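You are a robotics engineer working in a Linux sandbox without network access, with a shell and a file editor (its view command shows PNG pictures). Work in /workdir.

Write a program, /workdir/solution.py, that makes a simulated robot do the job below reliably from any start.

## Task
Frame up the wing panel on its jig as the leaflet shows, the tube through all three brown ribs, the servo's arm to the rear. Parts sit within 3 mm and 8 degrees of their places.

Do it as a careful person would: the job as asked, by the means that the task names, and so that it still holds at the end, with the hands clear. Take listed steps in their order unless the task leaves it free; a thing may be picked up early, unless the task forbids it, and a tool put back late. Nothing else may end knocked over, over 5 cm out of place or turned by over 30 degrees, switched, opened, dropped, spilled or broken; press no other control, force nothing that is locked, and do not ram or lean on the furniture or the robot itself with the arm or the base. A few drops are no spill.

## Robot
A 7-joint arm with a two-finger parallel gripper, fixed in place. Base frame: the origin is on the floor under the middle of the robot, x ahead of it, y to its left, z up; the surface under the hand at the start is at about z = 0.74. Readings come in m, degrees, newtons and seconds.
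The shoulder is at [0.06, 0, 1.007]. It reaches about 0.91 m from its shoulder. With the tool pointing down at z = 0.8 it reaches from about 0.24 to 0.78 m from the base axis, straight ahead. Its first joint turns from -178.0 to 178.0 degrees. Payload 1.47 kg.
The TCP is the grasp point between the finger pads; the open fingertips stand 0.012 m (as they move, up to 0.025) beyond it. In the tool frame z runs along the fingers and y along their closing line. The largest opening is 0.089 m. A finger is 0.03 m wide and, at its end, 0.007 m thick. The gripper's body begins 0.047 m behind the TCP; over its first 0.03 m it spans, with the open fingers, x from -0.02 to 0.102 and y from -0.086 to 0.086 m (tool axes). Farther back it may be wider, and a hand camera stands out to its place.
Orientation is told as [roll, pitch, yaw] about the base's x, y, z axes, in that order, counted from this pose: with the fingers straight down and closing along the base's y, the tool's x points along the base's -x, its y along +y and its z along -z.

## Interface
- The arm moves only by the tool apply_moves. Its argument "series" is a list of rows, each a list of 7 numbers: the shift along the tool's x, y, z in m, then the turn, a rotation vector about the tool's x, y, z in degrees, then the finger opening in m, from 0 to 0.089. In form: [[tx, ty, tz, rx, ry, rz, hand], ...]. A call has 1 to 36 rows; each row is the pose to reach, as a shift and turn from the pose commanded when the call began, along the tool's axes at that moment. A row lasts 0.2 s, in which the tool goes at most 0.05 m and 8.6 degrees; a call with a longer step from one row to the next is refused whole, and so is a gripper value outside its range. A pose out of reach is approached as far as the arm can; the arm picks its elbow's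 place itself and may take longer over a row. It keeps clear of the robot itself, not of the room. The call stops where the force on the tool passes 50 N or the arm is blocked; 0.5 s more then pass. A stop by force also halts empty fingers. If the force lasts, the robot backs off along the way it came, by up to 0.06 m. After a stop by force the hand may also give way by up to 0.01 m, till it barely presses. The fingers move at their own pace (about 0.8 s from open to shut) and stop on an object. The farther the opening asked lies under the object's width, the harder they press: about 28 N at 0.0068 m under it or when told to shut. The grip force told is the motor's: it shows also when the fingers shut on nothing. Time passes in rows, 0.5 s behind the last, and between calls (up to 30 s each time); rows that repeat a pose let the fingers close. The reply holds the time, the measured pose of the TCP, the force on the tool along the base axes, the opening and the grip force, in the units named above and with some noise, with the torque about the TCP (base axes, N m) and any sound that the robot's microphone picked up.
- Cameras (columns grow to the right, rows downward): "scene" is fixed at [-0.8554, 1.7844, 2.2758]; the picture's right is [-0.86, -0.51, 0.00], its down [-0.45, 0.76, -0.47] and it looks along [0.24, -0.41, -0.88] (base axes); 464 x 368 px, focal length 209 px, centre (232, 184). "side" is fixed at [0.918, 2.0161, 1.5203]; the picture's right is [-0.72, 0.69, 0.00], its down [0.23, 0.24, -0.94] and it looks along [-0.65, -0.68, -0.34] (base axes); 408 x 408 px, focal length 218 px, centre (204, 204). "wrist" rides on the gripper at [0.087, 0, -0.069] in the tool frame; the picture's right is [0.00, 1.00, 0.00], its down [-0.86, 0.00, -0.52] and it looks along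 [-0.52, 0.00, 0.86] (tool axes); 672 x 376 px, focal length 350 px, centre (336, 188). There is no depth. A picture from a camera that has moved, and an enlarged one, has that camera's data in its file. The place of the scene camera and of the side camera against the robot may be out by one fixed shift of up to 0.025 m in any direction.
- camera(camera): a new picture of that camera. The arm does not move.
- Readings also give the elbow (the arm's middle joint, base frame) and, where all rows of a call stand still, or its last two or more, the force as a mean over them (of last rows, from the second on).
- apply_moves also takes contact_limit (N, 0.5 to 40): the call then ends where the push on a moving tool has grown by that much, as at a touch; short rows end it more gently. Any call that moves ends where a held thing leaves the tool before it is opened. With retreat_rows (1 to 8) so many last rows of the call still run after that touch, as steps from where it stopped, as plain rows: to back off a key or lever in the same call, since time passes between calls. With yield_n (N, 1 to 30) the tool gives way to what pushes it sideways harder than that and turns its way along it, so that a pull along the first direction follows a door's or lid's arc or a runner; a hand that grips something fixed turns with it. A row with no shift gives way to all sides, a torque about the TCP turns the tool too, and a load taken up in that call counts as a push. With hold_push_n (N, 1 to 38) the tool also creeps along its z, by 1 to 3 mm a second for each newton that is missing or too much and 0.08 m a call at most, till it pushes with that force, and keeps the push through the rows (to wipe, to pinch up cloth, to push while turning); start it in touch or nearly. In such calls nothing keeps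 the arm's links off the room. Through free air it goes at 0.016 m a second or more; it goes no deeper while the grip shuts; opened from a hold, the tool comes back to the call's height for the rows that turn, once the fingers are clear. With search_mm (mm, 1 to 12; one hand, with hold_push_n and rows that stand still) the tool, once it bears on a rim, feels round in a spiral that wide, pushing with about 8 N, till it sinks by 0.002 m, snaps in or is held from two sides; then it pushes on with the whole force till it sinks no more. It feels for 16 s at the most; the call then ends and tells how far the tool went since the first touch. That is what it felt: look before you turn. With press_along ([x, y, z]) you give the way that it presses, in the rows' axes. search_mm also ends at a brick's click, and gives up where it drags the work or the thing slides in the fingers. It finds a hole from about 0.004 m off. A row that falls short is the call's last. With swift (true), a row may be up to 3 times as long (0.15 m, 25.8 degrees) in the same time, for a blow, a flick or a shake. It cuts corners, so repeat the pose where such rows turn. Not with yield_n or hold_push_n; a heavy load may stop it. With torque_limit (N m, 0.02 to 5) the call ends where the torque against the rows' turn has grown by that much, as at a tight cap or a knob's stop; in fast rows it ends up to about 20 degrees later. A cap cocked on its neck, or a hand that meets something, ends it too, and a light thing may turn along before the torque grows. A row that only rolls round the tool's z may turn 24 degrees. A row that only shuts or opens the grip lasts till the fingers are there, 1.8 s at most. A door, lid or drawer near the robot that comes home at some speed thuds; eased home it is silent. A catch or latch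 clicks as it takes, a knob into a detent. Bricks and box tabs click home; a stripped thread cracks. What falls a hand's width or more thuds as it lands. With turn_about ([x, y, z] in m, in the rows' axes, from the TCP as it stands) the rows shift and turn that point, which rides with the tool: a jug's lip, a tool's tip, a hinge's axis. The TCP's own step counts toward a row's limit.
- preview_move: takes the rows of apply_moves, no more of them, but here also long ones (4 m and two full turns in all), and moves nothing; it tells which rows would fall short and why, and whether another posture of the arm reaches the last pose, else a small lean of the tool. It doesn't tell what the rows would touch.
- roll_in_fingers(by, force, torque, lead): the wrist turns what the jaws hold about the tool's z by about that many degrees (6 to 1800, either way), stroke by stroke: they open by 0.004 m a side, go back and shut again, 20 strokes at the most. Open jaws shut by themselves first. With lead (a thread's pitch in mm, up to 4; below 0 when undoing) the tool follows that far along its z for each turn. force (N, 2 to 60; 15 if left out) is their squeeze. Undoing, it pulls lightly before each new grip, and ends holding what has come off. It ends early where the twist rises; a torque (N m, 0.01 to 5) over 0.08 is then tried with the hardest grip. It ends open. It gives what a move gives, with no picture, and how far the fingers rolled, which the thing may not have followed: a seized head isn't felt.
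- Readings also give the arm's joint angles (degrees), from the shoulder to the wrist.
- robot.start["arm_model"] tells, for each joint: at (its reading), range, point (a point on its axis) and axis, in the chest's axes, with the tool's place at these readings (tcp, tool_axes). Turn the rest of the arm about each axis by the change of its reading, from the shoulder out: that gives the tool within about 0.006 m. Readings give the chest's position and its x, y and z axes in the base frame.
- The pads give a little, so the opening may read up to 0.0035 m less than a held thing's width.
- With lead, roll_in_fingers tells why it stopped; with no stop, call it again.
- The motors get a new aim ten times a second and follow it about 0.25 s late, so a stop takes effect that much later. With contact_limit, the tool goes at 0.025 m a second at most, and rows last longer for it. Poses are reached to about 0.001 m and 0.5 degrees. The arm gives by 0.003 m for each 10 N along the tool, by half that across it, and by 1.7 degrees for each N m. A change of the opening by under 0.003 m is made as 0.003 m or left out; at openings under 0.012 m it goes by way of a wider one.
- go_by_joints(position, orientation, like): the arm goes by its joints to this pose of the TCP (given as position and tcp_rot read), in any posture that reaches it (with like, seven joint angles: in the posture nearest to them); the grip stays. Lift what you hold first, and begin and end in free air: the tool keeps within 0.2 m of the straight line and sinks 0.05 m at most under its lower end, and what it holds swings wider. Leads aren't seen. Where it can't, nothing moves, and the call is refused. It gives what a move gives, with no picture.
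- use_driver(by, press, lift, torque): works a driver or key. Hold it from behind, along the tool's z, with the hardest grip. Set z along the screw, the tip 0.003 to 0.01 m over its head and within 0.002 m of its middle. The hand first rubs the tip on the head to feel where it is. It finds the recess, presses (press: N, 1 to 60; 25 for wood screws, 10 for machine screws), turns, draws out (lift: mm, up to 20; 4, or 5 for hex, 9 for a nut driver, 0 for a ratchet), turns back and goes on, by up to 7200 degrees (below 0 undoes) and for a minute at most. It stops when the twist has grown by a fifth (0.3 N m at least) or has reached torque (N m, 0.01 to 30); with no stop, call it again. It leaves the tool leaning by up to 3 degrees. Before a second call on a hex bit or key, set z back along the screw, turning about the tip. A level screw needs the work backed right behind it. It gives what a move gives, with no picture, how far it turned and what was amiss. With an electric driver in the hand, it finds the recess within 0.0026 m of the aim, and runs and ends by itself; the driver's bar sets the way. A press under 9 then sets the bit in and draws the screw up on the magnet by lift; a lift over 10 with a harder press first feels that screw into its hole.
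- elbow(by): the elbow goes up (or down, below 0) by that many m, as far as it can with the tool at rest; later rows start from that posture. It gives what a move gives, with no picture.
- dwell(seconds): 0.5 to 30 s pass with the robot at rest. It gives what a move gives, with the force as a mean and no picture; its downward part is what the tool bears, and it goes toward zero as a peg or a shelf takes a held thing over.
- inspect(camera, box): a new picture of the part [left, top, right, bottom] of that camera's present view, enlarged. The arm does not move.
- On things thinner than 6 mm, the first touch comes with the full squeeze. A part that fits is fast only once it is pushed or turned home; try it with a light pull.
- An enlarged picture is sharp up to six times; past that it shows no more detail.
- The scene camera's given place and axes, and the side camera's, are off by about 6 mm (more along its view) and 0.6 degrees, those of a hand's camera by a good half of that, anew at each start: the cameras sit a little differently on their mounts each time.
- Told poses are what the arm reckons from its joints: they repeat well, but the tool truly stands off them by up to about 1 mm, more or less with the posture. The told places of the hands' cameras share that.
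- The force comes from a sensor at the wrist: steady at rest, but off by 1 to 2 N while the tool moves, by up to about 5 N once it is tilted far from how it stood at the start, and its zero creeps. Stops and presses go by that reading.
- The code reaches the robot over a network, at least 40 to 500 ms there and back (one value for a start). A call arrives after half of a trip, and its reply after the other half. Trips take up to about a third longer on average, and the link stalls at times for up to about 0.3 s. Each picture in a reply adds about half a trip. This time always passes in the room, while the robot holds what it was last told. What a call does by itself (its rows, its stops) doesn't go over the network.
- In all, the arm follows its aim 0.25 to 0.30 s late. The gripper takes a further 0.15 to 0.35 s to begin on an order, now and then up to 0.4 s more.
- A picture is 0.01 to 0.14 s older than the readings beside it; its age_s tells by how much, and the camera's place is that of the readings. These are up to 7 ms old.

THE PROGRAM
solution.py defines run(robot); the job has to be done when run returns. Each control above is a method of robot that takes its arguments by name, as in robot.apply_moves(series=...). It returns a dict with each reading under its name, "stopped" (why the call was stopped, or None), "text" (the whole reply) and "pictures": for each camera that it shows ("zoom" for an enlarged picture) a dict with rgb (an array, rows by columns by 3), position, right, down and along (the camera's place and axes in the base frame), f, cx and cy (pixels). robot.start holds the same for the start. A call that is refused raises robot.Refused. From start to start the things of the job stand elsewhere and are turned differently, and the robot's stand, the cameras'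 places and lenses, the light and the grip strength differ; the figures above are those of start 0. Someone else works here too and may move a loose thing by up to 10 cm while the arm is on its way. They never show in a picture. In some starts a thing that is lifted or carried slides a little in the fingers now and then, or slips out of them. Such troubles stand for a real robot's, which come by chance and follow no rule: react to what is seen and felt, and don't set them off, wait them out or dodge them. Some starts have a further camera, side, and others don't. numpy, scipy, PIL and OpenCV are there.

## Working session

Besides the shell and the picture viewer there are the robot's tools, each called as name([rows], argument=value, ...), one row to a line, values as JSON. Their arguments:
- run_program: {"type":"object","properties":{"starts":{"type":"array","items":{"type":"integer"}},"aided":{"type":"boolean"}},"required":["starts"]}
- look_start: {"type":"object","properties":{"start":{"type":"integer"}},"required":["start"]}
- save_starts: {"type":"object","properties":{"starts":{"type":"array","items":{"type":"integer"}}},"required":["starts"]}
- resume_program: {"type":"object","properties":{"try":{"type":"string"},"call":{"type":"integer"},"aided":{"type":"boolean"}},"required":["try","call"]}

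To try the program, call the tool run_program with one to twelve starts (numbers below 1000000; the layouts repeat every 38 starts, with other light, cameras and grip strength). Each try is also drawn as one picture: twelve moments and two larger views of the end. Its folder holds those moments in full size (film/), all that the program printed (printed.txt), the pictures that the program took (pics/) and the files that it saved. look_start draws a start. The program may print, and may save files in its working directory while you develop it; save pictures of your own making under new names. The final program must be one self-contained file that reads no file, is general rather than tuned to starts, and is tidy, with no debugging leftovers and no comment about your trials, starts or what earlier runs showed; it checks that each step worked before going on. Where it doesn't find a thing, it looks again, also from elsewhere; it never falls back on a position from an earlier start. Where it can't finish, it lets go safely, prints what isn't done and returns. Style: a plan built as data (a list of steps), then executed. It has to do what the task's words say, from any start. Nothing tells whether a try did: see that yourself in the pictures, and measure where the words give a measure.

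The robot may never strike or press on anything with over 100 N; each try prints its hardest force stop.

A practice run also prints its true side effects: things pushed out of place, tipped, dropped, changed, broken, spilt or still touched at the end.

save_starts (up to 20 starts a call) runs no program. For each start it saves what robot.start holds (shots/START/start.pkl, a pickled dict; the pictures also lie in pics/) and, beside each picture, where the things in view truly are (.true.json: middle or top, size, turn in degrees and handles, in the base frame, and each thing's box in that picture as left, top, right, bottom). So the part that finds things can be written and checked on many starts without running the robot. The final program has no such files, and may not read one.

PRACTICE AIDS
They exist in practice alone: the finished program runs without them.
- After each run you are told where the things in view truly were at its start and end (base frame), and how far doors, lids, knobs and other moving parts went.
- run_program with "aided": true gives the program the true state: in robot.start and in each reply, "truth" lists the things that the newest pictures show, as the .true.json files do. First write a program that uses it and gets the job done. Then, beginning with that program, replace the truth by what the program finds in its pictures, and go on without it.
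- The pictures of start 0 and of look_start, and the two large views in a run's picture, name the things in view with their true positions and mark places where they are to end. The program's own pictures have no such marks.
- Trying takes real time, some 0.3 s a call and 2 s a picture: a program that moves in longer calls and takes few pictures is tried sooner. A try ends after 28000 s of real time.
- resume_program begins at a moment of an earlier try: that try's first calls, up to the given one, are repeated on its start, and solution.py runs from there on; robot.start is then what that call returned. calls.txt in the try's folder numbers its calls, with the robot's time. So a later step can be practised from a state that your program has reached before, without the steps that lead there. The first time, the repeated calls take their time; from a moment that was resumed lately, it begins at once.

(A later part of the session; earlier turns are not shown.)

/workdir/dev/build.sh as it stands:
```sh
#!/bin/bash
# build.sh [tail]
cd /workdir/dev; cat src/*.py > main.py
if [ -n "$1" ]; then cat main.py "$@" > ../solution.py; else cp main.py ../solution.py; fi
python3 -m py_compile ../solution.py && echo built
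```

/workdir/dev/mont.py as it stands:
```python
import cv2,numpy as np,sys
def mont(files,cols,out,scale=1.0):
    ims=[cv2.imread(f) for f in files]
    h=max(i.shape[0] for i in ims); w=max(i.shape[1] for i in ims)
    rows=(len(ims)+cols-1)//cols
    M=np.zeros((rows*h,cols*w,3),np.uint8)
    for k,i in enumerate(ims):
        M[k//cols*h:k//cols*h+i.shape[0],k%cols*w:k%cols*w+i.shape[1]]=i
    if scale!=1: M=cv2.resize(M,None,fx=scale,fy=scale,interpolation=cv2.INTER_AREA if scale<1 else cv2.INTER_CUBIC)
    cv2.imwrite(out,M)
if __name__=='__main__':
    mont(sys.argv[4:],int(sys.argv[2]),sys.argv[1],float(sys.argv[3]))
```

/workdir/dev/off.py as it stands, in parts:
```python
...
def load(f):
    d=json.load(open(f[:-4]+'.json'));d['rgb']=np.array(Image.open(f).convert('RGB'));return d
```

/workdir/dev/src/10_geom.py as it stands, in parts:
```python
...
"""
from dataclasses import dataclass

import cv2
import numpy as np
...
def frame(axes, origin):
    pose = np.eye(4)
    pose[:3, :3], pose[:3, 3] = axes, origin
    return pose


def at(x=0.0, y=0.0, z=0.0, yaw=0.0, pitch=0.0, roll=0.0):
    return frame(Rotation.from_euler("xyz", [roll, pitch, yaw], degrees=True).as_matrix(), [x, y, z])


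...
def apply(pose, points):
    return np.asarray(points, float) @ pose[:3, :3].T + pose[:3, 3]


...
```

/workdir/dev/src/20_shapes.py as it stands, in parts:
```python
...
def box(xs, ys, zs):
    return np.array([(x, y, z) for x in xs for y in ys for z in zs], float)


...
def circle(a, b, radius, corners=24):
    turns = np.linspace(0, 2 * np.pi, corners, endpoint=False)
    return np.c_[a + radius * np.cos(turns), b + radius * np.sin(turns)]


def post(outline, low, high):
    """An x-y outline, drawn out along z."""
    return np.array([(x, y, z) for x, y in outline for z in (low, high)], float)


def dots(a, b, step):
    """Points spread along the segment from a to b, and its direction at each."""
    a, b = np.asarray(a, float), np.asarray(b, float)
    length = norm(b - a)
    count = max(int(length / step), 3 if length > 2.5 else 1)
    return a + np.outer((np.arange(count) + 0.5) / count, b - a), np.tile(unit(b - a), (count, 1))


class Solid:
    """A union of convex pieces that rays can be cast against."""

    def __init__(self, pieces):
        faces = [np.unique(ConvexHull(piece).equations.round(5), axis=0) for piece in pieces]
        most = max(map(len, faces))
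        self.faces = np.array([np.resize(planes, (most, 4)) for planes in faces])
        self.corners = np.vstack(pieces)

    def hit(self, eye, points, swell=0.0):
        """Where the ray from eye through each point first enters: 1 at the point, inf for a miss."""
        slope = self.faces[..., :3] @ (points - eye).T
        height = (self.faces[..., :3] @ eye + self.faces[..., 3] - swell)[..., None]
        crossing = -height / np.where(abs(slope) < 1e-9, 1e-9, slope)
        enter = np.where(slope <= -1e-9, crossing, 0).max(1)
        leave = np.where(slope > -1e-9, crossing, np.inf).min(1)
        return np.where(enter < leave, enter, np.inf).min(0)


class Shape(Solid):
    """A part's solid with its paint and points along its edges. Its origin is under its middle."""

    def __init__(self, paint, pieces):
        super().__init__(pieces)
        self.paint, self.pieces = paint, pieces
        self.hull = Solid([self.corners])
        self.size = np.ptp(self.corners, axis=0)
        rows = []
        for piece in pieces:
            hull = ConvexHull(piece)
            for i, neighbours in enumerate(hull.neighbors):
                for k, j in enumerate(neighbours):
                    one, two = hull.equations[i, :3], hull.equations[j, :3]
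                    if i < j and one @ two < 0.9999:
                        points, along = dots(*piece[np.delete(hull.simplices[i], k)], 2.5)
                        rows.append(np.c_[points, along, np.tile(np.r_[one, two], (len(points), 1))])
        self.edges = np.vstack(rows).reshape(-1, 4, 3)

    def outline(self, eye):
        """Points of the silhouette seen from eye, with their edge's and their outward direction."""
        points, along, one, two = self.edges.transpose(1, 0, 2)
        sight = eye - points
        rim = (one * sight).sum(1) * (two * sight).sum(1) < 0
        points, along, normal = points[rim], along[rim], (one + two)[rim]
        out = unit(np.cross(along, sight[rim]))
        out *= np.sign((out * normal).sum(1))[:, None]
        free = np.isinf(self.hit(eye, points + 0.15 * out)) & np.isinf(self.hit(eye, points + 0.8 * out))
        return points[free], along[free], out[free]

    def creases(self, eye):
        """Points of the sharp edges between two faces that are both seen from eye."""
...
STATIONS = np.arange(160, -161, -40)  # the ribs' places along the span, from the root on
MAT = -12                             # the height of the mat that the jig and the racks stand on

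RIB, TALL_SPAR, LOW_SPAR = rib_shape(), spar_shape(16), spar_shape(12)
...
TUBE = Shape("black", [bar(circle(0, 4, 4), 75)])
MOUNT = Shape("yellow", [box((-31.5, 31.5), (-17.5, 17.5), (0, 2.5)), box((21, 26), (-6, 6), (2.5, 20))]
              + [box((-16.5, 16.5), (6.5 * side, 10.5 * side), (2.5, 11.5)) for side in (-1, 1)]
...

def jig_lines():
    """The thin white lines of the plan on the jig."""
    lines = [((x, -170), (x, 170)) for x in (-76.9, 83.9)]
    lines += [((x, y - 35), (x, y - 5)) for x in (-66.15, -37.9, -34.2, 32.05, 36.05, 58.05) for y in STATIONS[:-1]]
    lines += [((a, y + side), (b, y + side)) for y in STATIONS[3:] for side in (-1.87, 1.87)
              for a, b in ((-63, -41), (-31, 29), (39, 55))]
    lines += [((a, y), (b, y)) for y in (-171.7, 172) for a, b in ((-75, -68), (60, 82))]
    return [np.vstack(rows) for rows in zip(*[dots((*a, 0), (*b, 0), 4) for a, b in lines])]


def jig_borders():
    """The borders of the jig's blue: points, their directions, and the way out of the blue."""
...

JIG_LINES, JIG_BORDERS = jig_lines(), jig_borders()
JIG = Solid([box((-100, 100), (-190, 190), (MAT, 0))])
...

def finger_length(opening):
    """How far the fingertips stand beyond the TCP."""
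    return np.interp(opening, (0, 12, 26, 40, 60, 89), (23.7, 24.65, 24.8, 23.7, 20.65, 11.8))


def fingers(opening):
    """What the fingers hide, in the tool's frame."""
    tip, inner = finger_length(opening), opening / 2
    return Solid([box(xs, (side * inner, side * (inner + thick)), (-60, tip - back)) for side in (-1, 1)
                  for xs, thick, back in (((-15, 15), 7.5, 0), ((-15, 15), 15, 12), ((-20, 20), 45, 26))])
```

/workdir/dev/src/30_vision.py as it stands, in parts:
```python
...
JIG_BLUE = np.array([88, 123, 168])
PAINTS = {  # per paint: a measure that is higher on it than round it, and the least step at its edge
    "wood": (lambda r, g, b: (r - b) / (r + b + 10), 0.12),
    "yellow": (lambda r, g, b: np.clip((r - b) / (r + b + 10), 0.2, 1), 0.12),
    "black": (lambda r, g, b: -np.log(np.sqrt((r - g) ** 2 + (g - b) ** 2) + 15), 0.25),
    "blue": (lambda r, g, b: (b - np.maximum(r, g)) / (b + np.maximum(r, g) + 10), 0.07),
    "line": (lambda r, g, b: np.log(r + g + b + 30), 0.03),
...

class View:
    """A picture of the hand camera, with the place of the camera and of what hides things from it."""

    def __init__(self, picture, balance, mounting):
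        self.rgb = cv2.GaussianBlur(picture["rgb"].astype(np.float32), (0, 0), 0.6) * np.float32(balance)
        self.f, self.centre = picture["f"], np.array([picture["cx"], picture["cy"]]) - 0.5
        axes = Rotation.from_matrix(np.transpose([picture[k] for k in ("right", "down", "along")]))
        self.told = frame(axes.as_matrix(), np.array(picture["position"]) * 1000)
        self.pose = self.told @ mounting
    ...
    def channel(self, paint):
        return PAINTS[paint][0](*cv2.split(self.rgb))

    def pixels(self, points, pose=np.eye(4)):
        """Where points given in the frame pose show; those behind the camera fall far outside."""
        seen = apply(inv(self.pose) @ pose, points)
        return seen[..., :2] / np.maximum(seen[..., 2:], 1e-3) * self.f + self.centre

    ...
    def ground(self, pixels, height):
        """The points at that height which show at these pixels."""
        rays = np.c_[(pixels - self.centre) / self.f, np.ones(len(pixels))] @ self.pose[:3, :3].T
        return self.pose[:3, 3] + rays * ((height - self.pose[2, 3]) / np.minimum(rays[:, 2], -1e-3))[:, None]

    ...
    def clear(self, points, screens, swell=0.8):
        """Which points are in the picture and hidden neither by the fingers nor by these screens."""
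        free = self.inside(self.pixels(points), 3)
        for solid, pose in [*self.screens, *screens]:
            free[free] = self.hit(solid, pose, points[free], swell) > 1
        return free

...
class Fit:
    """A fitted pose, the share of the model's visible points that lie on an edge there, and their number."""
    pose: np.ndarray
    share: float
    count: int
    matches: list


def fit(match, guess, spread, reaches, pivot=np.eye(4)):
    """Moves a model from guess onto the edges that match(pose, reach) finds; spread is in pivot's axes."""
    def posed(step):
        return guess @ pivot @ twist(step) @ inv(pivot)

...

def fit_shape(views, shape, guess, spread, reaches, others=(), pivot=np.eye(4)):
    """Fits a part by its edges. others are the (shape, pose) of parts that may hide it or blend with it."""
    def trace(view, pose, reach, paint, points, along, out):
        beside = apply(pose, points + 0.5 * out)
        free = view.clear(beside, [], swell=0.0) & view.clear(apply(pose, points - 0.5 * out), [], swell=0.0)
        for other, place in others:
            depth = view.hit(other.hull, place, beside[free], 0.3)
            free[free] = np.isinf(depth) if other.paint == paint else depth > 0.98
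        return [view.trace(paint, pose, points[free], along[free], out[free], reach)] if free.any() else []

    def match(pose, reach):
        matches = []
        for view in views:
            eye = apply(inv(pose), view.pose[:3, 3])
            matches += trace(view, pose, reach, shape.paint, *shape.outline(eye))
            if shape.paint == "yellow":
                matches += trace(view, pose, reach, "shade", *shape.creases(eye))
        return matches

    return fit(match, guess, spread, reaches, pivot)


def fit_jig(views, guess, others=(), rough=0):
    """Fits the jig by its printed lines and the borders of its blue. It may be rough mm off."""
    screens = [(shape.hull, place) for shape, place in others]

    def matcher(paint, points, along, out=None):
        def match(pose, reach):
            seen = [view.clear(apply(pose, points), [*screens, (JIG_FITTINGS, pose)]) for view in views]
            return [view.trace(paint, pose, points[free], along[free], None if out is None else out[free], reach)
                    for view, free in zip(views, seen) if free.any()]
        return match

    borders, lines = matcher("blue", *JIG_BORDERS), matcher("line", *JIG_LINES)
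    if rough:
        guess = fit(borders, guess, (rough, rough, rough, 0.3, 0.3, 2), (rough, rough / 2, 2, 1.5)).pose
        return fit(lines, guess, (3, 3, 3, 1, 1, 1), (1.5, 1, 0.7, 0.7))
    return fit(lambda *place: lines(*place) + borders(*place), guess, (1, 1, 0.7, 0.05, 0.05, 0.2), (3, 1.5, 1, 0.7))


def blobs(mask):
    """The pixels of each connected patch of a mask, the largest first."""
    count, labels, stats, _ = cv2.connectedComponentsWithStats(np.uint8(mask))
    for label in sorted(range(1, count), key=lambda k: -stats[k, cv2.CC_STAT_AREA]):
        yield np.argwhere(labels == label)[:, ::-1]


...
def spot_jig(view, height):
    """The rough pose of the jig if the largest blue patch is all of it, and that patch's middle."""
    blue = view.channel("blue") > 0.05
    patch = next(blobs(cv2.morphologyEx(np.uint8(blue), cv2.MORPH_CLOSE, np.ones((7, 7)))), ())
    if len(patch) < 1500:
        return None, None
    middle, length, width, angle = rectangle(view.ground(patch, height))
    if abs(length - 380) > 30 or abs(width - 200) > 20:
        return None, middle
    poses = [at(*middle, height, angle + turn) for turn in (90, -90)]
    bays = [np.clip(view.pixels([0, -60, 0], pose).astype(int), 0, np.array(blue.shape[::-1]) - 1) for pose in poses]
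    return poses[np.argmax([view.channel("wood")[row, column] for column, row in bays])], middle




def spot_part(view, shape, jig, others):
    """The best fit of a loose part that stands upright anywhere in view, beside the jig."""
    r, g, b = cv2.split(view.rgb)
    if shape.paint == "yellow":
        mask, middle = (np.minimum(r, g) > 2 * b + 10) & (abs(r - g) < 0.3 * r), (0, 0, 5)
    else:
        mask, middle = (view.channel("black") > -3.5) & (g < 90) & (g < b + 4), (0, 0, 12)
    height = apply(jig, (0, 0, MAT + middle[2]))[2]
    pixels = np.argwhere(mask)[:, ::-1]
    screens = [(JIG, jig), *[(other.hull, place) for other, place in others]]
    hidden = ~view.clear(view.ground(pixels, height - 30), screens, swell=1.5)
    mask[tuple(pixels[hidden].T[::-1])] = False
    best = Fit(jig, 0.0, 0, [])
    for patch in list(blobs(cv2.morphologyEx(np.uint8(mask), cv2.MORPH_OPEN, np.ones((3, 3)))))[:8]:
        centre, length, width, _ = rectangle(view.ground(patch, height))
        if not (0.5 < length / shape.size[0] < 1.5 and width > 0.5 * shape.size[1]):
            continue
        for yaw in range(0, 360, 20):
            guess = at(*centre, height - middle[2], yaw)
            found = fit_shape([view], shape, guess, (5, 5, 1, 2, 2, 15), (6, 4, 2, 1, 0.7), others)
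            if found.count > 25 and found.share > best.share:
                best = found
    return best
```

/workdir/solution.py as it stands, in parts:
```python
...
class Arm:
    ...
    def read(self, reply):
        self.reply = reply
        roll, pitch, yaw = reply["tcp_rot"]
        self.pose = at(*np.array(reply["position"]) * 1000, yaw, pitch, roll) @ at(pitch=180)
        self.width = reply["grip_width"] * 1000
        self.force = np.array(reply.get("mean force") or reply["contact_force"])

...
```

View /tmp/m.png

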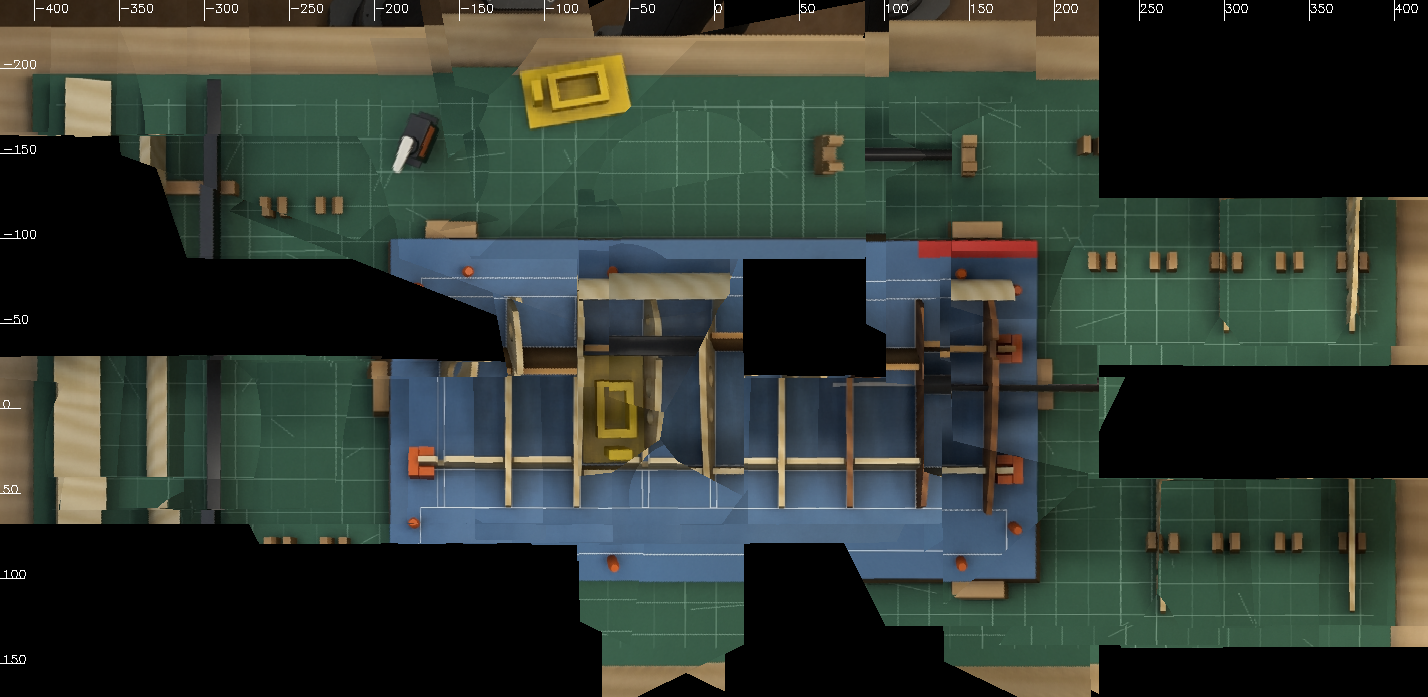

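```bash
cd /workdir/runs; tail -12 017_start8/log.txt | cut -c1-260; tail -12 017_start8/calls.txt | cut -c1-260; grep -n "ERR\|TROUBLE" 017_start9/log.txt | cut -c1-120; cd ../dev;  python3 mont.py /tmp/m.png 2 1 $(ls ../runs/017_start8/pics/*wrist.png | tail -4)
```

```text
   rows {} tips [ -0.64 159.31  64.58] F [ 0.2 -0.5 -0.3] M [0.06, 0.03, 0.0] w 0.0 stopped in row 5: the held thing left the tool; the commanded pose is now the measured one
   TROUBLE the arm did not get through (stopped in row 5: the held thing left the tool; the commanded pose is now the measured one) tips [ -0.64 159.31  64.58] 362.7 0.0
time: 362.7
position: [0.6196, 0.067, 0.85]
tcp_rot: [-0.1, 0.3, 180.0]
contact_force: [0.2, -0.5, -0.3]
moment: [0.06, 0.03, 0.0]
grip_width: 0.0
gripper_force: 18.8
joint angles: [12.3, 25.0, -6.2, 103.9, 3.5, 51.0, 4.5]
elbow: [0.228, 0.0308, 1.2501]
joints allow a turn about the tool's z of: [20
280 352.9 s camera
281 354.6 s apply_moves
282 356.2 s apply_moves
283 357.5 s apply_moves
284 358.7 s dwell
285 359.9 s apply_moves
286 361.2 s apply_moves
287 362.7 s apply_moves
288 363.8 s dwell
289 364.0 s camera
290 365.5 s apply_moves
291 365.7 s camera
17:   ERR 3.4 [-3.36  0.03  0.46 -0.63 -0.01  0.01]
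73:   ERR 0.8 [-0.    0.19  0.66  0.07  0.05  0.09]
92:   ERR 0.7 [-0.47 -0.22  0.2   0.33 -0.17 -0.03]
111:   ERR 0.6 [-0.45 -0.07  0.29  0.62  0.01  0.02]
130:   ERR 0.4 [-0.16  0.04  0.35  0.4   0.01  0.02]
149:   ERR 0.7 [-0.42 -0.36 -0.03 -0.31 -0.36 -0.04]
169:   ERR 0.9 [-0.46 -0.3  -0.01  0.1  -0.47  0.12]
188:   ERR 3.8 [ 0.56 -0.41 -1.87 -2.07 -1.62 -0.42]
207:   ERR 2.4 [-0.48 -0.47 -0.75 -0.37 -1.23  0.37]
225:   ERR 0.9 [-0.1   0.28  0.12  0.62 -0.68 -0.25]
300:   TROUBLE it does not go into its place tips [  -1.74 -160.9    24.82] 657.6 2.8
308:   ERR 2.1 [ 0.9   1.45 -0.77  4.57  0.33 -0.36]
332:   ERR 3.4 [1.52 1.97 0.93 1.63 0.2  1.48]
334:   TROUBLE it is not to be seen tips [-187.58   89.75  124.4 ] 770.6 22.9
379:   ERR 2.9 [-0.17  0.28  1.17 -3.4   0.29  0.08]
417:   ERR 1.5 [-0.78 -0.9  -0.41 -3.73  0.02 -0.  ]
432:   ERR 1.2 [ 0.01  0.03  0.52  2.34 -0.07 -0.19]
```

View /tmp/m.png

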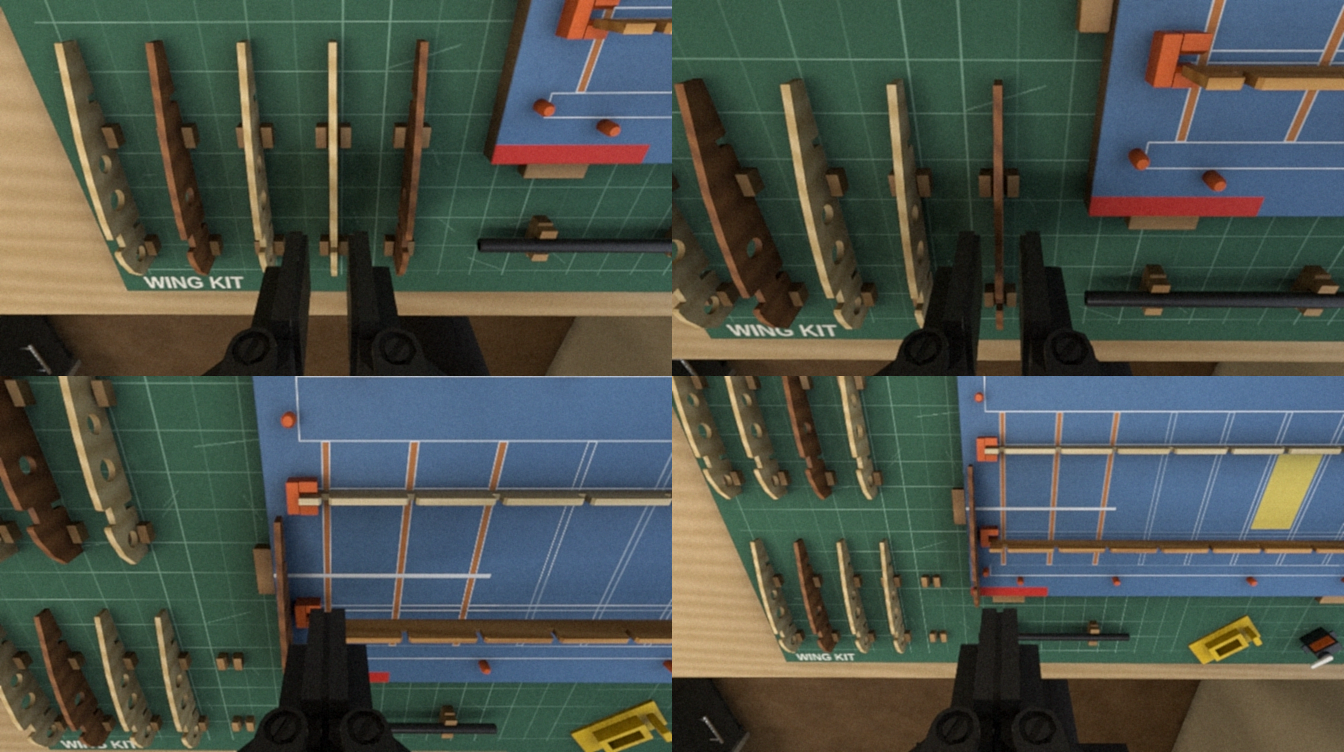

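```bash
cd /workdir/runs; for s in 5 6 7 9 10; do echo == $s; grep -A5 -h "^trailing" 017_start$s/log.txt | cut -c1-170; done; python3 - <<'E'
import pickle
d=pickle.load(open('/workdir/shots/0/start.pkl','rb'));print(d['arm_model']['range']);print(d.keys())
E
grep -A12 -h "^tall spar" 017_start6/log.txt | cut -c1-170;grep -h "fit\[sight" 017_start*/log.txt | cut -c1-75 | head -50
```

```text
== 5
trailing edge 1008.9
   fit[locate] 0.89 255 [ 0.63  0.13 -0.71  0.76  0.12  0.03] T-m [ 1.2  2.1 -0.3] yaw 0.0 tilt 0
   fit[take] 0.88 125 [ 0.    0.06  0.01  0.02  0.   -0.01] T-m [ 1.2  2.  -0.3] yaw 0.0 tilt 0
   fit[sight] 0.79 69 [-0.   -0.61 -0.   -0.   -0.    0.17] T-m [ 0.6  1.1 -0.2] yaw -90.0 tilt 1
   jig[sight] 0.81 65 [ 0.19 -0.   -0.42 -0.03 -0.    0.09]
   rows {} tips [71.95 20.53  9.46] F [-0.33  0.21 -0.17] M [-0.05, -0.02, 0.01] w 25.7 
== 6
trailing edge 1327.3
   fit[locate] 0.94 276 [-0.07 -0.45  0.36 -2.73  0.04  0.02] 
   fit[take] 0.88 125 [ 0.   -0.25  0.02  0.05  0.01 -0.03] 
   TROUBLE the fingers did not get hold of it tips [ -39.32 -376.62    6.61] 1352.5 0.0
leading edge 1356.7
   fit[locate] 0.95 249 [-0.07 -0.39 -0.79  0.37  0.16 -0.09] T-m [-0.7  2.  -0.2] yaw 0.0 tilt 0
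== 7
trailing edge 946.1
   fit[locate] 0.87 257 [ 1.07  0.14  0.57 -1.02  0.11  0.01] T-m [-0.1  1.1 -0.7] yaw 0.0 tilt 0
   fit[take] 0.89 124 [ 0.   -0.14  0.02  0.04  0.   -0.01] T-m [-0.1  1.2 -0.7] yaw 0.0 tilt 0
   rows {} tips [ -37.7  -377.1     7.33] F [-0.71  0.04  4.57] M [-0.04, 0.03, 0.0] w 0.0 stopped in row 1: the held thing left the tool; the commanded pose is now the m
   TROUBLE the fingers did not get hold of it tips [ -37.76 -377.06    7.43] 969.6 0.0
leading edge 972.7
== 9
trailing edge 773.5
   fit[locate] 0.94 328 [ 0.39  0.17  0.55 -0.98 -0.28  0.04] T-m [-1.4  0.6 -1.8] yaw 0.0 tilt 0
   fit[take] 0.88 127 [ 0.   -0.04  0.02  0.03  0.01 -0.04] T-m [-1.4  0.6 -1.8] yaw 0.0 tilt 0
   fit[sight] 0.89 66 [-0.   -0.39 -0.   -0.    0.    0.18] T-m [-1.6  0.7 -2.2] yaw -90.0 tilt 1
   jig[sight] 1.00 30 [-0.08  0.   -0.17 -0.01 -0.01 -0.14]
   rows {} tips [71.65 19.55  9.28] F [-0.25  0.68 -0.67] M [-0.08, -0.08, 0.0] w 25.7 
== 10
trailing edge 1786.5
   fit[locate] 0.85 274 [ 0.35  0.44 -0.43  0.34 -0.05  0.03] T-m [ 0.2  1.2 -0.9] yaw 0.0 tilt 0
   fit[take] 0.88 125 [ 0.    0.16  0.01  0.01  0.01 -0.03] T-m [ 0.2  1.  -0.9] yaw 0.0 tilt 0
   fit[sight] 0.81 62 [-0.   -0.66 -0.   -0.    0.    0.08] T-m [-0.6  0.8 -0.7] yaw -90.0 tilt 0
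   jig[sight] 0.72 103 [-0.03  0.23 -0.3  -0.04 -0.   -0.07]
   rows {} tips [71.49 21.03  9.8 ] F [-0.33  0.15 -0.51] M [-0.03, -0.03, 0.05] w 25.6 
[[-175.0, 175.0], [-116.0, 118.0], [-175.0, 175.0], [-3.0, 181.0], [-175.0, 175.0], [-95.0, 178.0], [-175.0, 175.0]]
dict_keys(['stopped', 'text', 'time', 'position', 'tcp_rot', 'contact_force', 'moment', 'grip_width', 'gripper_force', 'joint angles', 'elbow', 'chest position', 'chest axes', 'pictures', 'arm_model'])
tall spar 54.6
   fit[locate] 0.97 501 [-0.29  0.02 -0.22  0.   -0.1  -0.05] T-m [-0.2  1.5 -0.7] yaw 0.0 tilt 0
   fit[take] 0.92 471 [ 0.    0.01  0.01 -0.08  0.    0.03] T-m [-0.2  1.5 -0.7] yaw 0.0 tilt 0
   fit[sight] 0.98 308 [-0.   -1.04 -0.    0.    0.    0.23] T-m [ 0.1  1.5 -0.5] yaw -90.0 tilt 0
   jig[sight] 0.92 300 [-0.06  0.05 -0.22 -0.01  0.01  0.02]
   rows {} tips [-35.02  20.31  13.17] F [-0.11  0.09 -0.04] M [-0.01, -0.03, -0.01] w 2.7 
   rows {} tips [-35.02  19.93  11.77] F [-0.25  0.21  1.44] M [-0.15, 0.02, 0.02] w 2.7 
   rows {} tips [-35.06  19.89  11.57] F [-1.76  0.73  4.55] M [-0.22, 0.08, 0.04] w 2.7 
   rows {} tips [-35.26  19.95   8.57] F [-0.96  0.43  3.07] M [-0.27, 0.03, 0.07] w 2.7 
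   rows {} tips [-35.32  20.45   7.27] F [ 0.35 -0.59  1.6 ] M [-0.24, 0.03, 0.03] w 2.7 
   rows {} tips [-35.3   20.59   7.17] F [-0.68  0.14  4.73] M [-0.19, 0.09, 0.0] w 2.7 
   rows {} tips [-35.3   20.53   7.17] F [-1.69  0.36  6.92] M [-0.17, 0.08, 0.01] w 2.7 
   rows {} tips [-35.1   20.58   7.17] F [-3.54  0.8  10.98] M [-0.11, 0.12, 0.02] w 2.7 
   fit[sight] 1.00 199 [-0.   -0.66 -0.   -0.    0.   -0.07] T-m [-0.1  1.6
   fit[sight] 0.94 189 [-0.   -0.67  0.    0.   -0.   -0.06] T-m [-0.7 -0. 
   fit[sight] 0.38 24 [ 0.    0.15  0.    0.   -0.   -0.68] T-m [-0.2  0.1 
   fit[sight] 0.56 31 [ 0.   -0.23  0.    0.   -0.   -0.28] T-m [-0.3  0.8 
   fit[sight] 0.58 33 [ 0.    0.38  0.    0.   -0.   -0.83] T-m [-0.4  0.2 
   fit[sight] 0.65 78 [ 0.   -1.45  0.   -0.   -0.    1.08] T-m [-1.4  2.  
   fit[sight] 0.75 88 [ 0.   -1.44 -0.   -0.    0.    1.07] T-m [ 0.9  2.5 
   fit[sight] 0.59 66 [ 0.   -1.43  0.   -0.   -0.    0.95] T-m [-0.3  2.4 
   fit[sight] 0.67 80 [ 0.   -1.46  0.   -0.   -0.    1.06] T-m [ 0.3  2.1 
   fit[sight] 0.66 78 [ 0.   -1.49 -0.   -0.    0.    1.08] T-m [ 0.4  2.5 
   fit[sight] 0.61 71 [ 0.   -1.35  0.   -0.   -0.    1.  ] T-m [-0.5  2.2 
   fit[sight] 0.64 47 [-0.   -0.61  0.    0.    0.    0.28] T-m [-0.3  1.8 
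   fit[sight] 0.74 73 [-1.35  0.01 -0.    0.   -0.   -0.02] T-m [ 0.3  1.4 
   fit[sight] 0.55 17 [-0.   -0.63  0.    0.    0.   -0.22] T-m [-0.   1.7 
   fit[sight] 0.81 62 [-0.   -0.66 -0.   -0.    0.    0.08] T-m [-0.6  0.8 
   fit[sight] 0.95 62 [-0.   -0.59 -0.    0.    0.   -0.15] T-m [-0.4  0.6 
   fit[sight] 0.64 49 [-0.   -0.46 -0.   -0.    0.   -0.08] T-m [-0.8  1.9 
   fit[sight] 0.97 242 [-0.   -0.64  0.   -0.    0.   -0.15] T-m [ 0.9  1.2
   fit[sight] 0.76 192 [-0.   -0.63  0.   -0.   -0.   -0.11] T-m [ 0.8  1.1
   fit[sight] 0.81 61 [ 0.   -0.61 -0.   -0.    0.    0.  ] T-m [ 1.1  1.6 
   fit[sight] 0.89 67 [ 0.   -0.57 -0.    0.    0.   -0.04] T-m [ 1.3  1.9 
   fit[sight] 0.93 69 [-0.   -0.62  0.    0.   -0.    0.  ] T-m [ 1.   2.2 
   fit[sight] 0.81 59 [ 0.   -0.87 -0.   -0.    0.    0.35] T-m [ 0.9  2.2 
   fit[sight] 0.78 58 [-0.   -0.88  0.   -0.   -0.    0.22] T-m [-0.1  1.8 
   fit[sight] 0.77 56 [ 0.   -0.53 -0.    0.    0.   -0.01] T-m [1.7 1.4 0.
   fit[sight] 0.68 50 [ 0.   -0.8  -0.   -0.    0.    0.07] T-m [0.9 2.3 0.
   fit[sight] 0.80 60 [ 0.   -0.66 -0.   -0.    0.    0.07] T-m [1.5 2.1 0.
   fit[sight] 0.81 59 [ 0.   -0.9  -0.   -0.    0.    0.29] T-m [ 1.2  2.2 
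   fit[sight] 0.66 49 [-0.   -0.94  0.   -0.    0.   -0.1 ] T-m [0.5 3.3 0.
   fit[sight] 0.66 64 [-1.35  0.73  0.    0.    0.   -1.77] T-m [ 0.4  2.  
   fit[sight] 0.35 12 [-0.   -0.79 -0.    0.    0.    0.2 ] T-m [0.7 1.6 0.
   fit[sight] 0.79 69 [-0.   -0.61 -0.   -0.   -0.    0.17] T-m [ 0.6  1.1 
   fit[sight] 0.93 50 [-0.   -0.61 -0.    0.    0.   -0.03] T-m [ 1.2  1.8 
   fit[sight] 0.63 52 [-0.   -0.51 -0.    0.    0.    0.05] T-m [ 0.8  1.4 
   fit[sight] 0.98 308 [-0.   -1.04 -0.    0.    0.    0.23] T-m [ 0.1  1.5
   fit[sight] 1.00 328 [-0.   -1.03  0.    0.   -0.    0.37] T-m [-0.3  0.9
   fit[sight] 0.90 80 [ 0.   -1.08 -0.    0.    0.    0.36] T-m [-0.4  1.2 
   fit[sight] 0.87 82 [ 0.   -0.98  0.    0.   -0.    0.4 ] T-m [-0.7  1.  
   fit[sight] 0.92 81 [ 0.   -1.04 -0.    0.   -0.    0.4 ] T-m [ 0.1  1.8 
   fit[sight] 0.76 65 [ 0.   -1.18 -0.    0.    0.    0.5 ] T-m [0.2 1.2 0.
   fit[sight] 0.80 72 [ 0.   -1.17 -0.    0.    0.    0.41] T-m [-0.3  1.8 
   fit[sight] 0.55 36 [ 0.   -0.21 -0.   -0.    0.   -0.47] T-m [ 0.   0.  
   fit[sight] 0.75 69 [ 0.   -1.15 -0.    0.    0.    0.45] T-m [ 0.7  2.1 
   fit[sight] 0.74 67 [ 0.   -1.18 -0.    0.    0.    0.5 ] T-m [-0.7  1.5 
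   fit[sight] 0.67 58 [ 0.   -1.09 -0.    0.    0.    0.47] T-m [ 0.5  1.9 
   fit[sight] 0.76 50 [-0.   -0.99  0.    0.    0.   -0.26] T-m [-0.6  3.4 
   fit[sight] 0.68 67 [ 0.21  0.22 -0.   -0.   -0.   -0.53] T-m [-0.5  1.6 
   fit[sight] 0.44 14 [-0.   -0.88  0.   -0.    0.   -0.36] T-m [-0.8  1.5 
   fit[sight] 0.92 61 [-0.   -0.75  0.   -0.   -0.    0.05] T-m [-0.2  1.1 
   fit[sight] 0.58 48 [-0.   -0.64 -0.    0.    0.    0.13] T-m [-1.   1.  
```

```bash
cd /workdir/dev; cp -r src src_v1; python3 - <<'E'
import re
p='src/20_shapes.py';s=open(p).read()
a=s.index('class Solid:');b=s.index('    def outline(self, eye):')
s=s[:a]+'''class Solid:
    """A union of convex pieces that rays can be cast against."""

    def __init__(self, paint, pieces):
        faces = [np.unique(ConvexHull(piece).equations.round(5), axis=0) for piece in pieces]
        most = max(map(len, faces))
        self.faces = np.array([np.resize(planes, (most, 4)) for planes in faces])
        self.paint, self.pieces, self.hull = paint, pieces, self

    def hit(self, eye, points, swell=0.0):
        """Where the ray from eye through each point first enters: 1 at the point, inf for a miss."""
        slope = self.faces[..., :3] @ (points - eye).T
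        height = (self.faces[..., :3] @ eye + self.faces[..., 3] - swell)[..., None]
        crossing = -height / np.where(abs(slope) < 1e-9, 1e-9, slope)
        enter = np.where(slope <= -1e-9, crossing, 0).max(1)
        leave = np.where(slope > -1e-9, crossing, np.inf).min(1)
        return np.where(enter < leave, enter, np.inf).min(0)

    def contains(self, points):
        return (self.faces[..., :3] @ points.T + self.faces[..., 3:] < 0).all(1).any(0)


class Shape(Solid):
    """A part's solid with points along its edges, and trims in other paints. Its origin is under its middle."""

    def __init__(self, paint, pieces, trims=()):
        super().__init__(paint, pieces)
        self.coats, self.corners = [self, *trims], np.vstack(pieces)
        self.hull, self.size = Solid(paint, [self.corners]), np.ptp(self.corners, axis=0)
        self.middle = self.corners.min(0) + self.size / 2
        rows = []
        for piece in pieces:
            hull = ConvexHull(piece)
            for i, neighbours in enumerate(hull.neighbors):
                for k, j in enumerate(neighbours):
                    one, two = hull.equations[i, :3], hull.equations[j, :3]
                    if i < j and one @ two < 0.9999:
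                        points, along = dots(*piece[np.delete(hull.simplices[i], k)], 2.5)
                        rows.append(np.c_[points, along, np.tile(np.r_[one, two], (len(points), 1))])
        self.edges = np.vstack(rows).reshape(-1, 4, 3)

    def skin(self, count, dice):
        """Random points on the hull, with their normals."""
        hull = ConvexHull(self.corners)
        triangles = self.corners[hull.simplices]
        areas = norm(np.cross(triangles[:, 1] - triangles[:, 0], triangles[:, 2] - triangles[:, 0]), axis=1)
        picks = np.searchsorted(np.cumsum(areas) / areas.sum(), (np.arange(count) + 0.5) / count)
        return np.einsum("nk,nki->ni", dice.dirichlet((1, 1, 1), count), triangles[picks]), hull.equations[picks, :3]

'''+s[b:]
a=s.index('MOUNT = Shape');b=s.index('def jig_lines')
s=s[:a]+'''MOUNT = Shape("yellow", [box((-31.3, 31.3), (-17.5, 17.5), (0, 3)), box((21.6, 27.2), (-5.8, 5.8), (3, 20))]
              + [box((-17.2, 16.2), (6.6 * side, 10.5 * side), (3, 12)) for side in (-1, 1)]
              + [box(xs, (-6.6, 6.6), (3, 12)) for xs in ((-17.2, -12.7), (11.7, 16.2))])
SERVO = Shape("black", [box((-11.4, 11.4), (-5.8, 5.8), (0, 23.5)), box((-15.9, 15.9), (-5.7, 5.7), (10.5, 12)),
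                        post(circle(6, 0, 5.3, 12), 23.5, 27.7)],
              [Shape("white", [post([(x, y * side) for x, y in ((2.2, 1.7), (3.7, 3), (21, 2.1), (22.2, 1))
                                     for side in (-1, 1)], 28.1, 30)]),
               *[Shape("orange", [box((-9.1, 9.1), (5.9 * side, 6.1 * side), (12.3, 20.7))]) for side in (-1, 1)]])


'''+s[b:]
a=s.index('JIG_LINES, JIG_BORDERS');b=s.index('def finger_length')
s=s[:a]+'''def blocks(spots, length, width, zs):
    return [box((x - length / 2, x + length / 2), (y - width / 2, y + width / 2), zs) for x, y in spots]


RIB_RACKS = [(-109, 227), (56, 264), (-109, 264), (56, 301), (-109, 301), (56, 338), (-109, 338), (56, 375),
             (-109, 375)]
JIG_LINES, JIG_BORDERS = jig_lines(), jig_borders()
JIG_FITTINGS = Solid("wood", [
    *blocks(product((-36, 34), (-171.5, 171.5)), 18, 15, (0, 10)),
    *blocks([*product((-80.5, 87.5), (-145, -60, 60, 145)), *product((-71.5, 67.5), (-175.5, 175.5))], 6, 6, (0, 9))])
FIXTURES = [  # all that the kit has besides its parts, in the jig's frame
    JIG_FITTINGS,
    Solid("blue", blocks([(0, 0)], 200, 380, (MAT, 0))),
    Solid("green", blocks([(-22, 0)], 356, 800, (TABLE_TOP, MAT))),
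    Solid("yellow", blocks([(-1, -60)], 60.5, 32.5, (-0.1, 0))),
    Solid("wood", [*blocks([(-1, -60)], 60.5, 32.5, (-0.1, 0)), *blocks([(-95, 155)], 10, 70, (-0.1, 0)),
                   *blocks(product([-4], STATIONS[:3]), 124, 4.4, (-0.1, 0))]),
    Solid("wood", [*blocks([(x + block, y + side) for x, y in RIB_RACKS for block in (-49, 21) for side in (-4.5, 4.5)],
                           11, 5, (MAT, -2)),
                   *blocks(product((-120, 80), (-264.5, -255.5, -230.5, -221.5)), 11, 5, (MAT, -2)),
                   *blocks(product((-129, 88), [-336]), 8, 112, (MAT, -2)),
                   *blocks(product((-157.5, -142.5), (70, 150)), 7, 8, (MAT, 2)),
                   *blocks(product((-105.5, 105.5), (-155, 155)), 10, 30, (MAT, -2)),
                   *blocks(product([-14], (-195.5, 195.5)), 30, 10, (MAT, -2))])]


'''+s[b:]
s=s.replace('''MAT = -12                             # the height of the mat that the jig and the racks stand on
''','''MAT, TABLE_TOP = -12, -21             # the heights of the mat that the kit stands on, and of the table
''')
s=s.replace('return Solid([box(xs, (side * inner, side * (inner + thick)), (-60, tip - back)) for side in (-1, 1)\n                  for xs','return Solid(None, [box(xs, (side * inner, side * (inner + thick)), (-60, tip - back)) for side in (-1, 1)\n                        for xs')
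open(p,'w').write(s)
p='src/10_geom.py';s=open(p).read()
s=s.replace('from dataclasses import dataclass\n','from dataclasses import dataclass\nfrom itertools import product\n');open(p,'w').write(s)

p='src/30_vision.py';s=open(p).read()
a=s.index('PAINTS = {');b=s.index('class View')
s=s[:a]+'''PAINTS = {  # per paint: a measure that is higher on it than round it, the least step at its edge, its least value
    "wood": (lambda r, g, b: (r - b) / (r + b + 10), 0.12, 0.1),
    "yellow": (lambda r, g, b: np.clip((r - b) / (r + b + 10), 0.2, 1), 0.12, 0.5),
    "orange": (lambda r, g, b: (r - g) / (r + g + 10), 0.1, 0.18),
    "black": (lambda r, g, b: -np.log(np.sqrt((r - g) ** 2 + (g - b) ** 2) + 15), 0.25, -3.4),
    "white": (lambda r, g, b: np.log(np.minimum(r, b) + 30), 0.25, 5.0),
    "blue": (lambda r, g, b: (b - np.maximum(r, g)) / (b + np.maximum(r, g) + 10), 0.07, 0.05),
    "line": (lambda r, g, b: np.log(r + g + b + 30), 0.03, None),
    "shade": (lambda r, g, b: np.log(r + g + b + 30), 0.08, None),
}


'''+s[b:]
s=s.replace('''    def pixels(self, points''','''    def shows(self, paint):
        return self.channel(paint) > PAINTS[paint][2]

    def covered(self, solids):
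        """The mask of the pixels on or next to these (solid, pose)."""
        mask = np.zeros(self.rgb.shape[:2], np.uint8)
        for solid, pose in solids:
            for piece in solid.hull.pieces:
                cv2.fillConvexPoly(mask, cv2.convexHull(np.int32(self.pixels(piece, pose).round().clip(-9999, 9999))), 1)
        return cv2.dilate(mask, np.ones((5, 5))) > 0

    def pixels(self, points''')
a=s.index('def fit_shape');b=s.index('def fit_jig')
s=s[:a]+'''def fit_shape(views, shape, guess, spread, reaches, others, pivot=np.eye(4)):
    """Fits a part by its edges. others are the (solid, pose) of all that may hide it or blend with it."""
    def trace(view, pose, reach, coat, paint, points, along, out):
        beside = apply(pose, points + 0.5 * out)
        free = view.clear(beside, []) & view.clear(apply(pose, points - 0.5 * out), [])
        for other, place in [*others, *[(other, pose) for other in shape.coats if other is not coat]]:
            depth = view.hit(other.hull, place, beside[free], 0.3)
            free[free] = np.isinf(depth) if other.paint == paint else depth > 0.985
        return [view.trace(paint, pose, points[free], along[free], out[free], reach)] if free.any() else []

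    def match(pose, reach):
        matches = []
        for view, coat in product(views, shape.coats):
            eye = apply(inv(pose), view.pose[:3, 3])
            matches += trace(view, pose, reach, coat, coat.paint, *coat.outline(eye))
            if coat.paint == "yellow":
                matches += trace(view, pose, reach, coat, "shade", *coat.creases(eye))
        return matches

    return fit(match, guess, spread, reaches, pivot)


def slack(shape, shift, roll):
    """The spread of a part's pose whose ends may be off by shift."""
    turn = np.degrees(2 * shift / shape.size[0])
    return np.array([shift, shift, shift, roll, turn, turn])


'''+s[b:]
s=s.replace('''    screens = [(shape.hull, place) for shape, place in others]
''','''    screens = [(shape.hull, place) for shape, place in others if shape not in FIXTURES]
''')
s=s.replace('''    blue = view.channel("blue") > 0.05
''','''    blue = view.shows("blue")
''')
a=s.index('def spot_part')
s=s[:a].rstrip()+'''


def clues(view, paint, jig, others):
    """The pixels of a paint that nothing known accounts for, and for each pixel how well a part would fit there."""
    x, y, _ = apply(inv(jig), view.ground(np.argwhere(view.rgb[..., 0] > -1)[:, ::-1], jig[2, 3] + MAT)).T
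    off_mat = np.maximum(abs(x + 22) - 178, abs(y) - 400).reshape(view.rgb.shape[:2])
    blind = (off_mat > (-2 if paint == "wood" else 50)) | view.covered(
        [*view.screens, *[(other, place) for other, place in others if other.paint == paint]])
    mask = cv2.morphologyEx(np.uint8(view.shows(paint) & ~blind), cv2.MORPH_OPEN, np.ones((2, 2)))
    nearness = 1 / (1 + cv2.distanceTransform(1 - mask, cv2.DIST_L2, 3) / 3)
    blind |= view.covered([(other, place) for other, place in others if other not in FIXTURES])
    return mask, np.pad(np.maximum(nearness, 0.3 * blind)[1:-1, 1:-1], 1, constant_values=0.3)


def hunt(views, shape, jig, others):
    """Rough poses for a part that may lie anyhow in these views: random throws that climb onto its paint."""
    dice = np.random.default_rng(0)
    coats = [(*coat.skin(90 if coat is shape else 20, dice), [clues(view, coat.paint, jig, others) for view in views])
             for coat in shape.coats[:2]]
    patches = [(view, patch) for view, (mask, _) in zip(views, coats[0][2]) for patch in blobs(mask) if len(patch) > 40]

    def merit(turns, middles):
        total = 0
        for points, normals, maps in coats:
            places = (points - shape.middle) @ turns.transpose(0, 2, 1) + middles[:, None]
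            for view, (_, nearness) in zip(views, maps):
                columns, rows = np.int32(view.pixels(places).round().clip(0, np.array(nearness.shape[::-1]) - 1)).T
                facing = np.einsum("ki,nji,nj->kn", normals, turns, view.pose[:3, 3] - middles).clip(1)
                total += (nearness[rows, columns] * facing).sum(0) / facing.sum(0)
            total -= 0.3 * (jig[2, 3] + TABLE_TOP - 2 - places[..., 2].min(1)).clip(0)
        return total

    def throw(roll):
        view, patch = patches[dice.integers(len(patches))]
        a, b = view.ground(dice.choice(patch, 2), jig[2, 3] + dice.uniform(TABLE_TOP, 30))
        pose = at(*a, np.degrees(np.arctan2(*(b - a)[1::-1])), 0, roll)
        return pose[:3, :3], apply(pose, shape.middle - dice.choice(coats[0][0]))

    poses = []
    for roll in (0, 90, -90) if patches else ():
        turns, middles = map(np.array, zip(*[throw(roll) for _ in range(2000)]))
        merits = merit(turns, middles)
        for count in (150, 40, 12):
            keep = np.argsort(-merits)[:count]
            turns, middles, merits = turns[keep], middles[keep], merits[keep]
            for _ in range(40):
                steps = dice.normal(size=(count, 6)) * slack(shape, 4, 12) * (shape.size[0] / 30, 1, 1, 1, 1, 1)
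                steps *= 10 ** dice.uniform(-1, 0, (count, 1))
                tried = (turns @ Rotation.from_rotvec(steps[:, 3:], degrees=True).as_matrix(),
                         middles + np.einsum("nij,nj->ni", turns, steps[:, :3]))
                gained = merit(*tried)
                better = gained > merits
                turns[better], middles[better], merits[better] = tried[0][better], tried[1][better], gained[better]
        poses += [frame(turns[k], middles[k]) @ at(yaw=flip) @ at(*-shape.middle)
                  for k in np.argsort(-merits)[:6:2] for flip in (0, 180)]
    return poses
'''
s=s.replace('''    matches: list

''','''    matches: list

    @property
    def worth(self):
        return self.count * self.share ** 2

''')
open(p,'w').write(s)
E
./build.sh; cat ../runs/018_start28/solution.py | tail -30; cat ../runs/018_start*/printed.txt | sort -u | head -30
```

```text
built
    im=cv2.resize(im,None,fx=k,fy=k,interpolation=cv2.INTER_CUBIC)
    def dot(p,c):
        for x,y in p:
            if abs(x)<5000 and abs(y)<5000: cv2.circle(im,(int(round((x+.5)*k-.5)),int(round((y+.5)*k-.5))),1,c,-1)
    for shape,pose in shapes:
        pts=shape.outline(apply(inv(pose),view.pose[:3,3]))[0]
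        dot(view.pixels(pts,pose),(255,0,255))
    if found:
        for m in found.matches:
            if m.view is view:
                ok=abs(m.misses(found.pose))<.45
                dot(m.spots[ok],(0,255,0));dot(m.spots[~ok],(0,0,255))
    cv2.imwrite(name+'.jpg',im,[1,88])
def truth(reply,name,near):
    best=None
    for t in (reply.get('truth') or []) if not isinstance(reply.get('truth'),dict) else reply['truth'].get('things',[]):
        if name in t['name']:
            d=norm(np.array(t['centre'])*1000-near)
            if best is None or d<best[0]: best=(d,t)

def run(robot):
    plan=make_plan()
    b=Builder(robot,[p for _,p in plan]);a=b.arm
    b.find_jig()
    for y in (-110,100):
        a.swing(b.eye.stance(apply(b.jig,(-165,y,MAT)),250,heading(b.jig),-10,above=10))
        r=robot.camera(camera='wrist')
        for t in r['truth']:
            if 'servo' in t['name']: print(t['name'],apply(inv(b.jig),np.array(t['centre'])*1000).round(),t['centre'][2],t['yaw'],t['tilt'])
servo mount [-161.  -74.   -5.] 0.759 -5.0 0
servo mount [-168. -174.   -5.] 0.759 -82.0 0
servo mount [-172. -155.   -5.] 0.759 -153.0 0
servo mount [-180.  -54.   -5.] 0.759 121.0 0
servo mount [-190.  -23.   -5.] 0.759 -175.0 0
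servo mount [-195.  135.   -5.] 0.759 21.0 0
servo mount [-202.   57.   -5.] 0.759 -170.0 0
servo mount [-207.  -53.   -6.] 0.758 -69.0 18
wing servo [-143. -139.    0.] 0.764 140.0 0
wing servo [-143. -151.    0.] 0.764 -117.0 0
wing servo [-156.  -21.    0.] 0.764 -112.0 0
wing servo [-186. -162.    0.] 0.764 6.0 0
wing servo [-197. -125.    0.] 0.764 92.0 0
wing servo [-198. -157.    0.] 0.764 48.0 0
wing servo [-201. -191.    0.] 0.764 175.0 0
wing servo [-228.  143.  -18.] 0.746 -48.0 90
```

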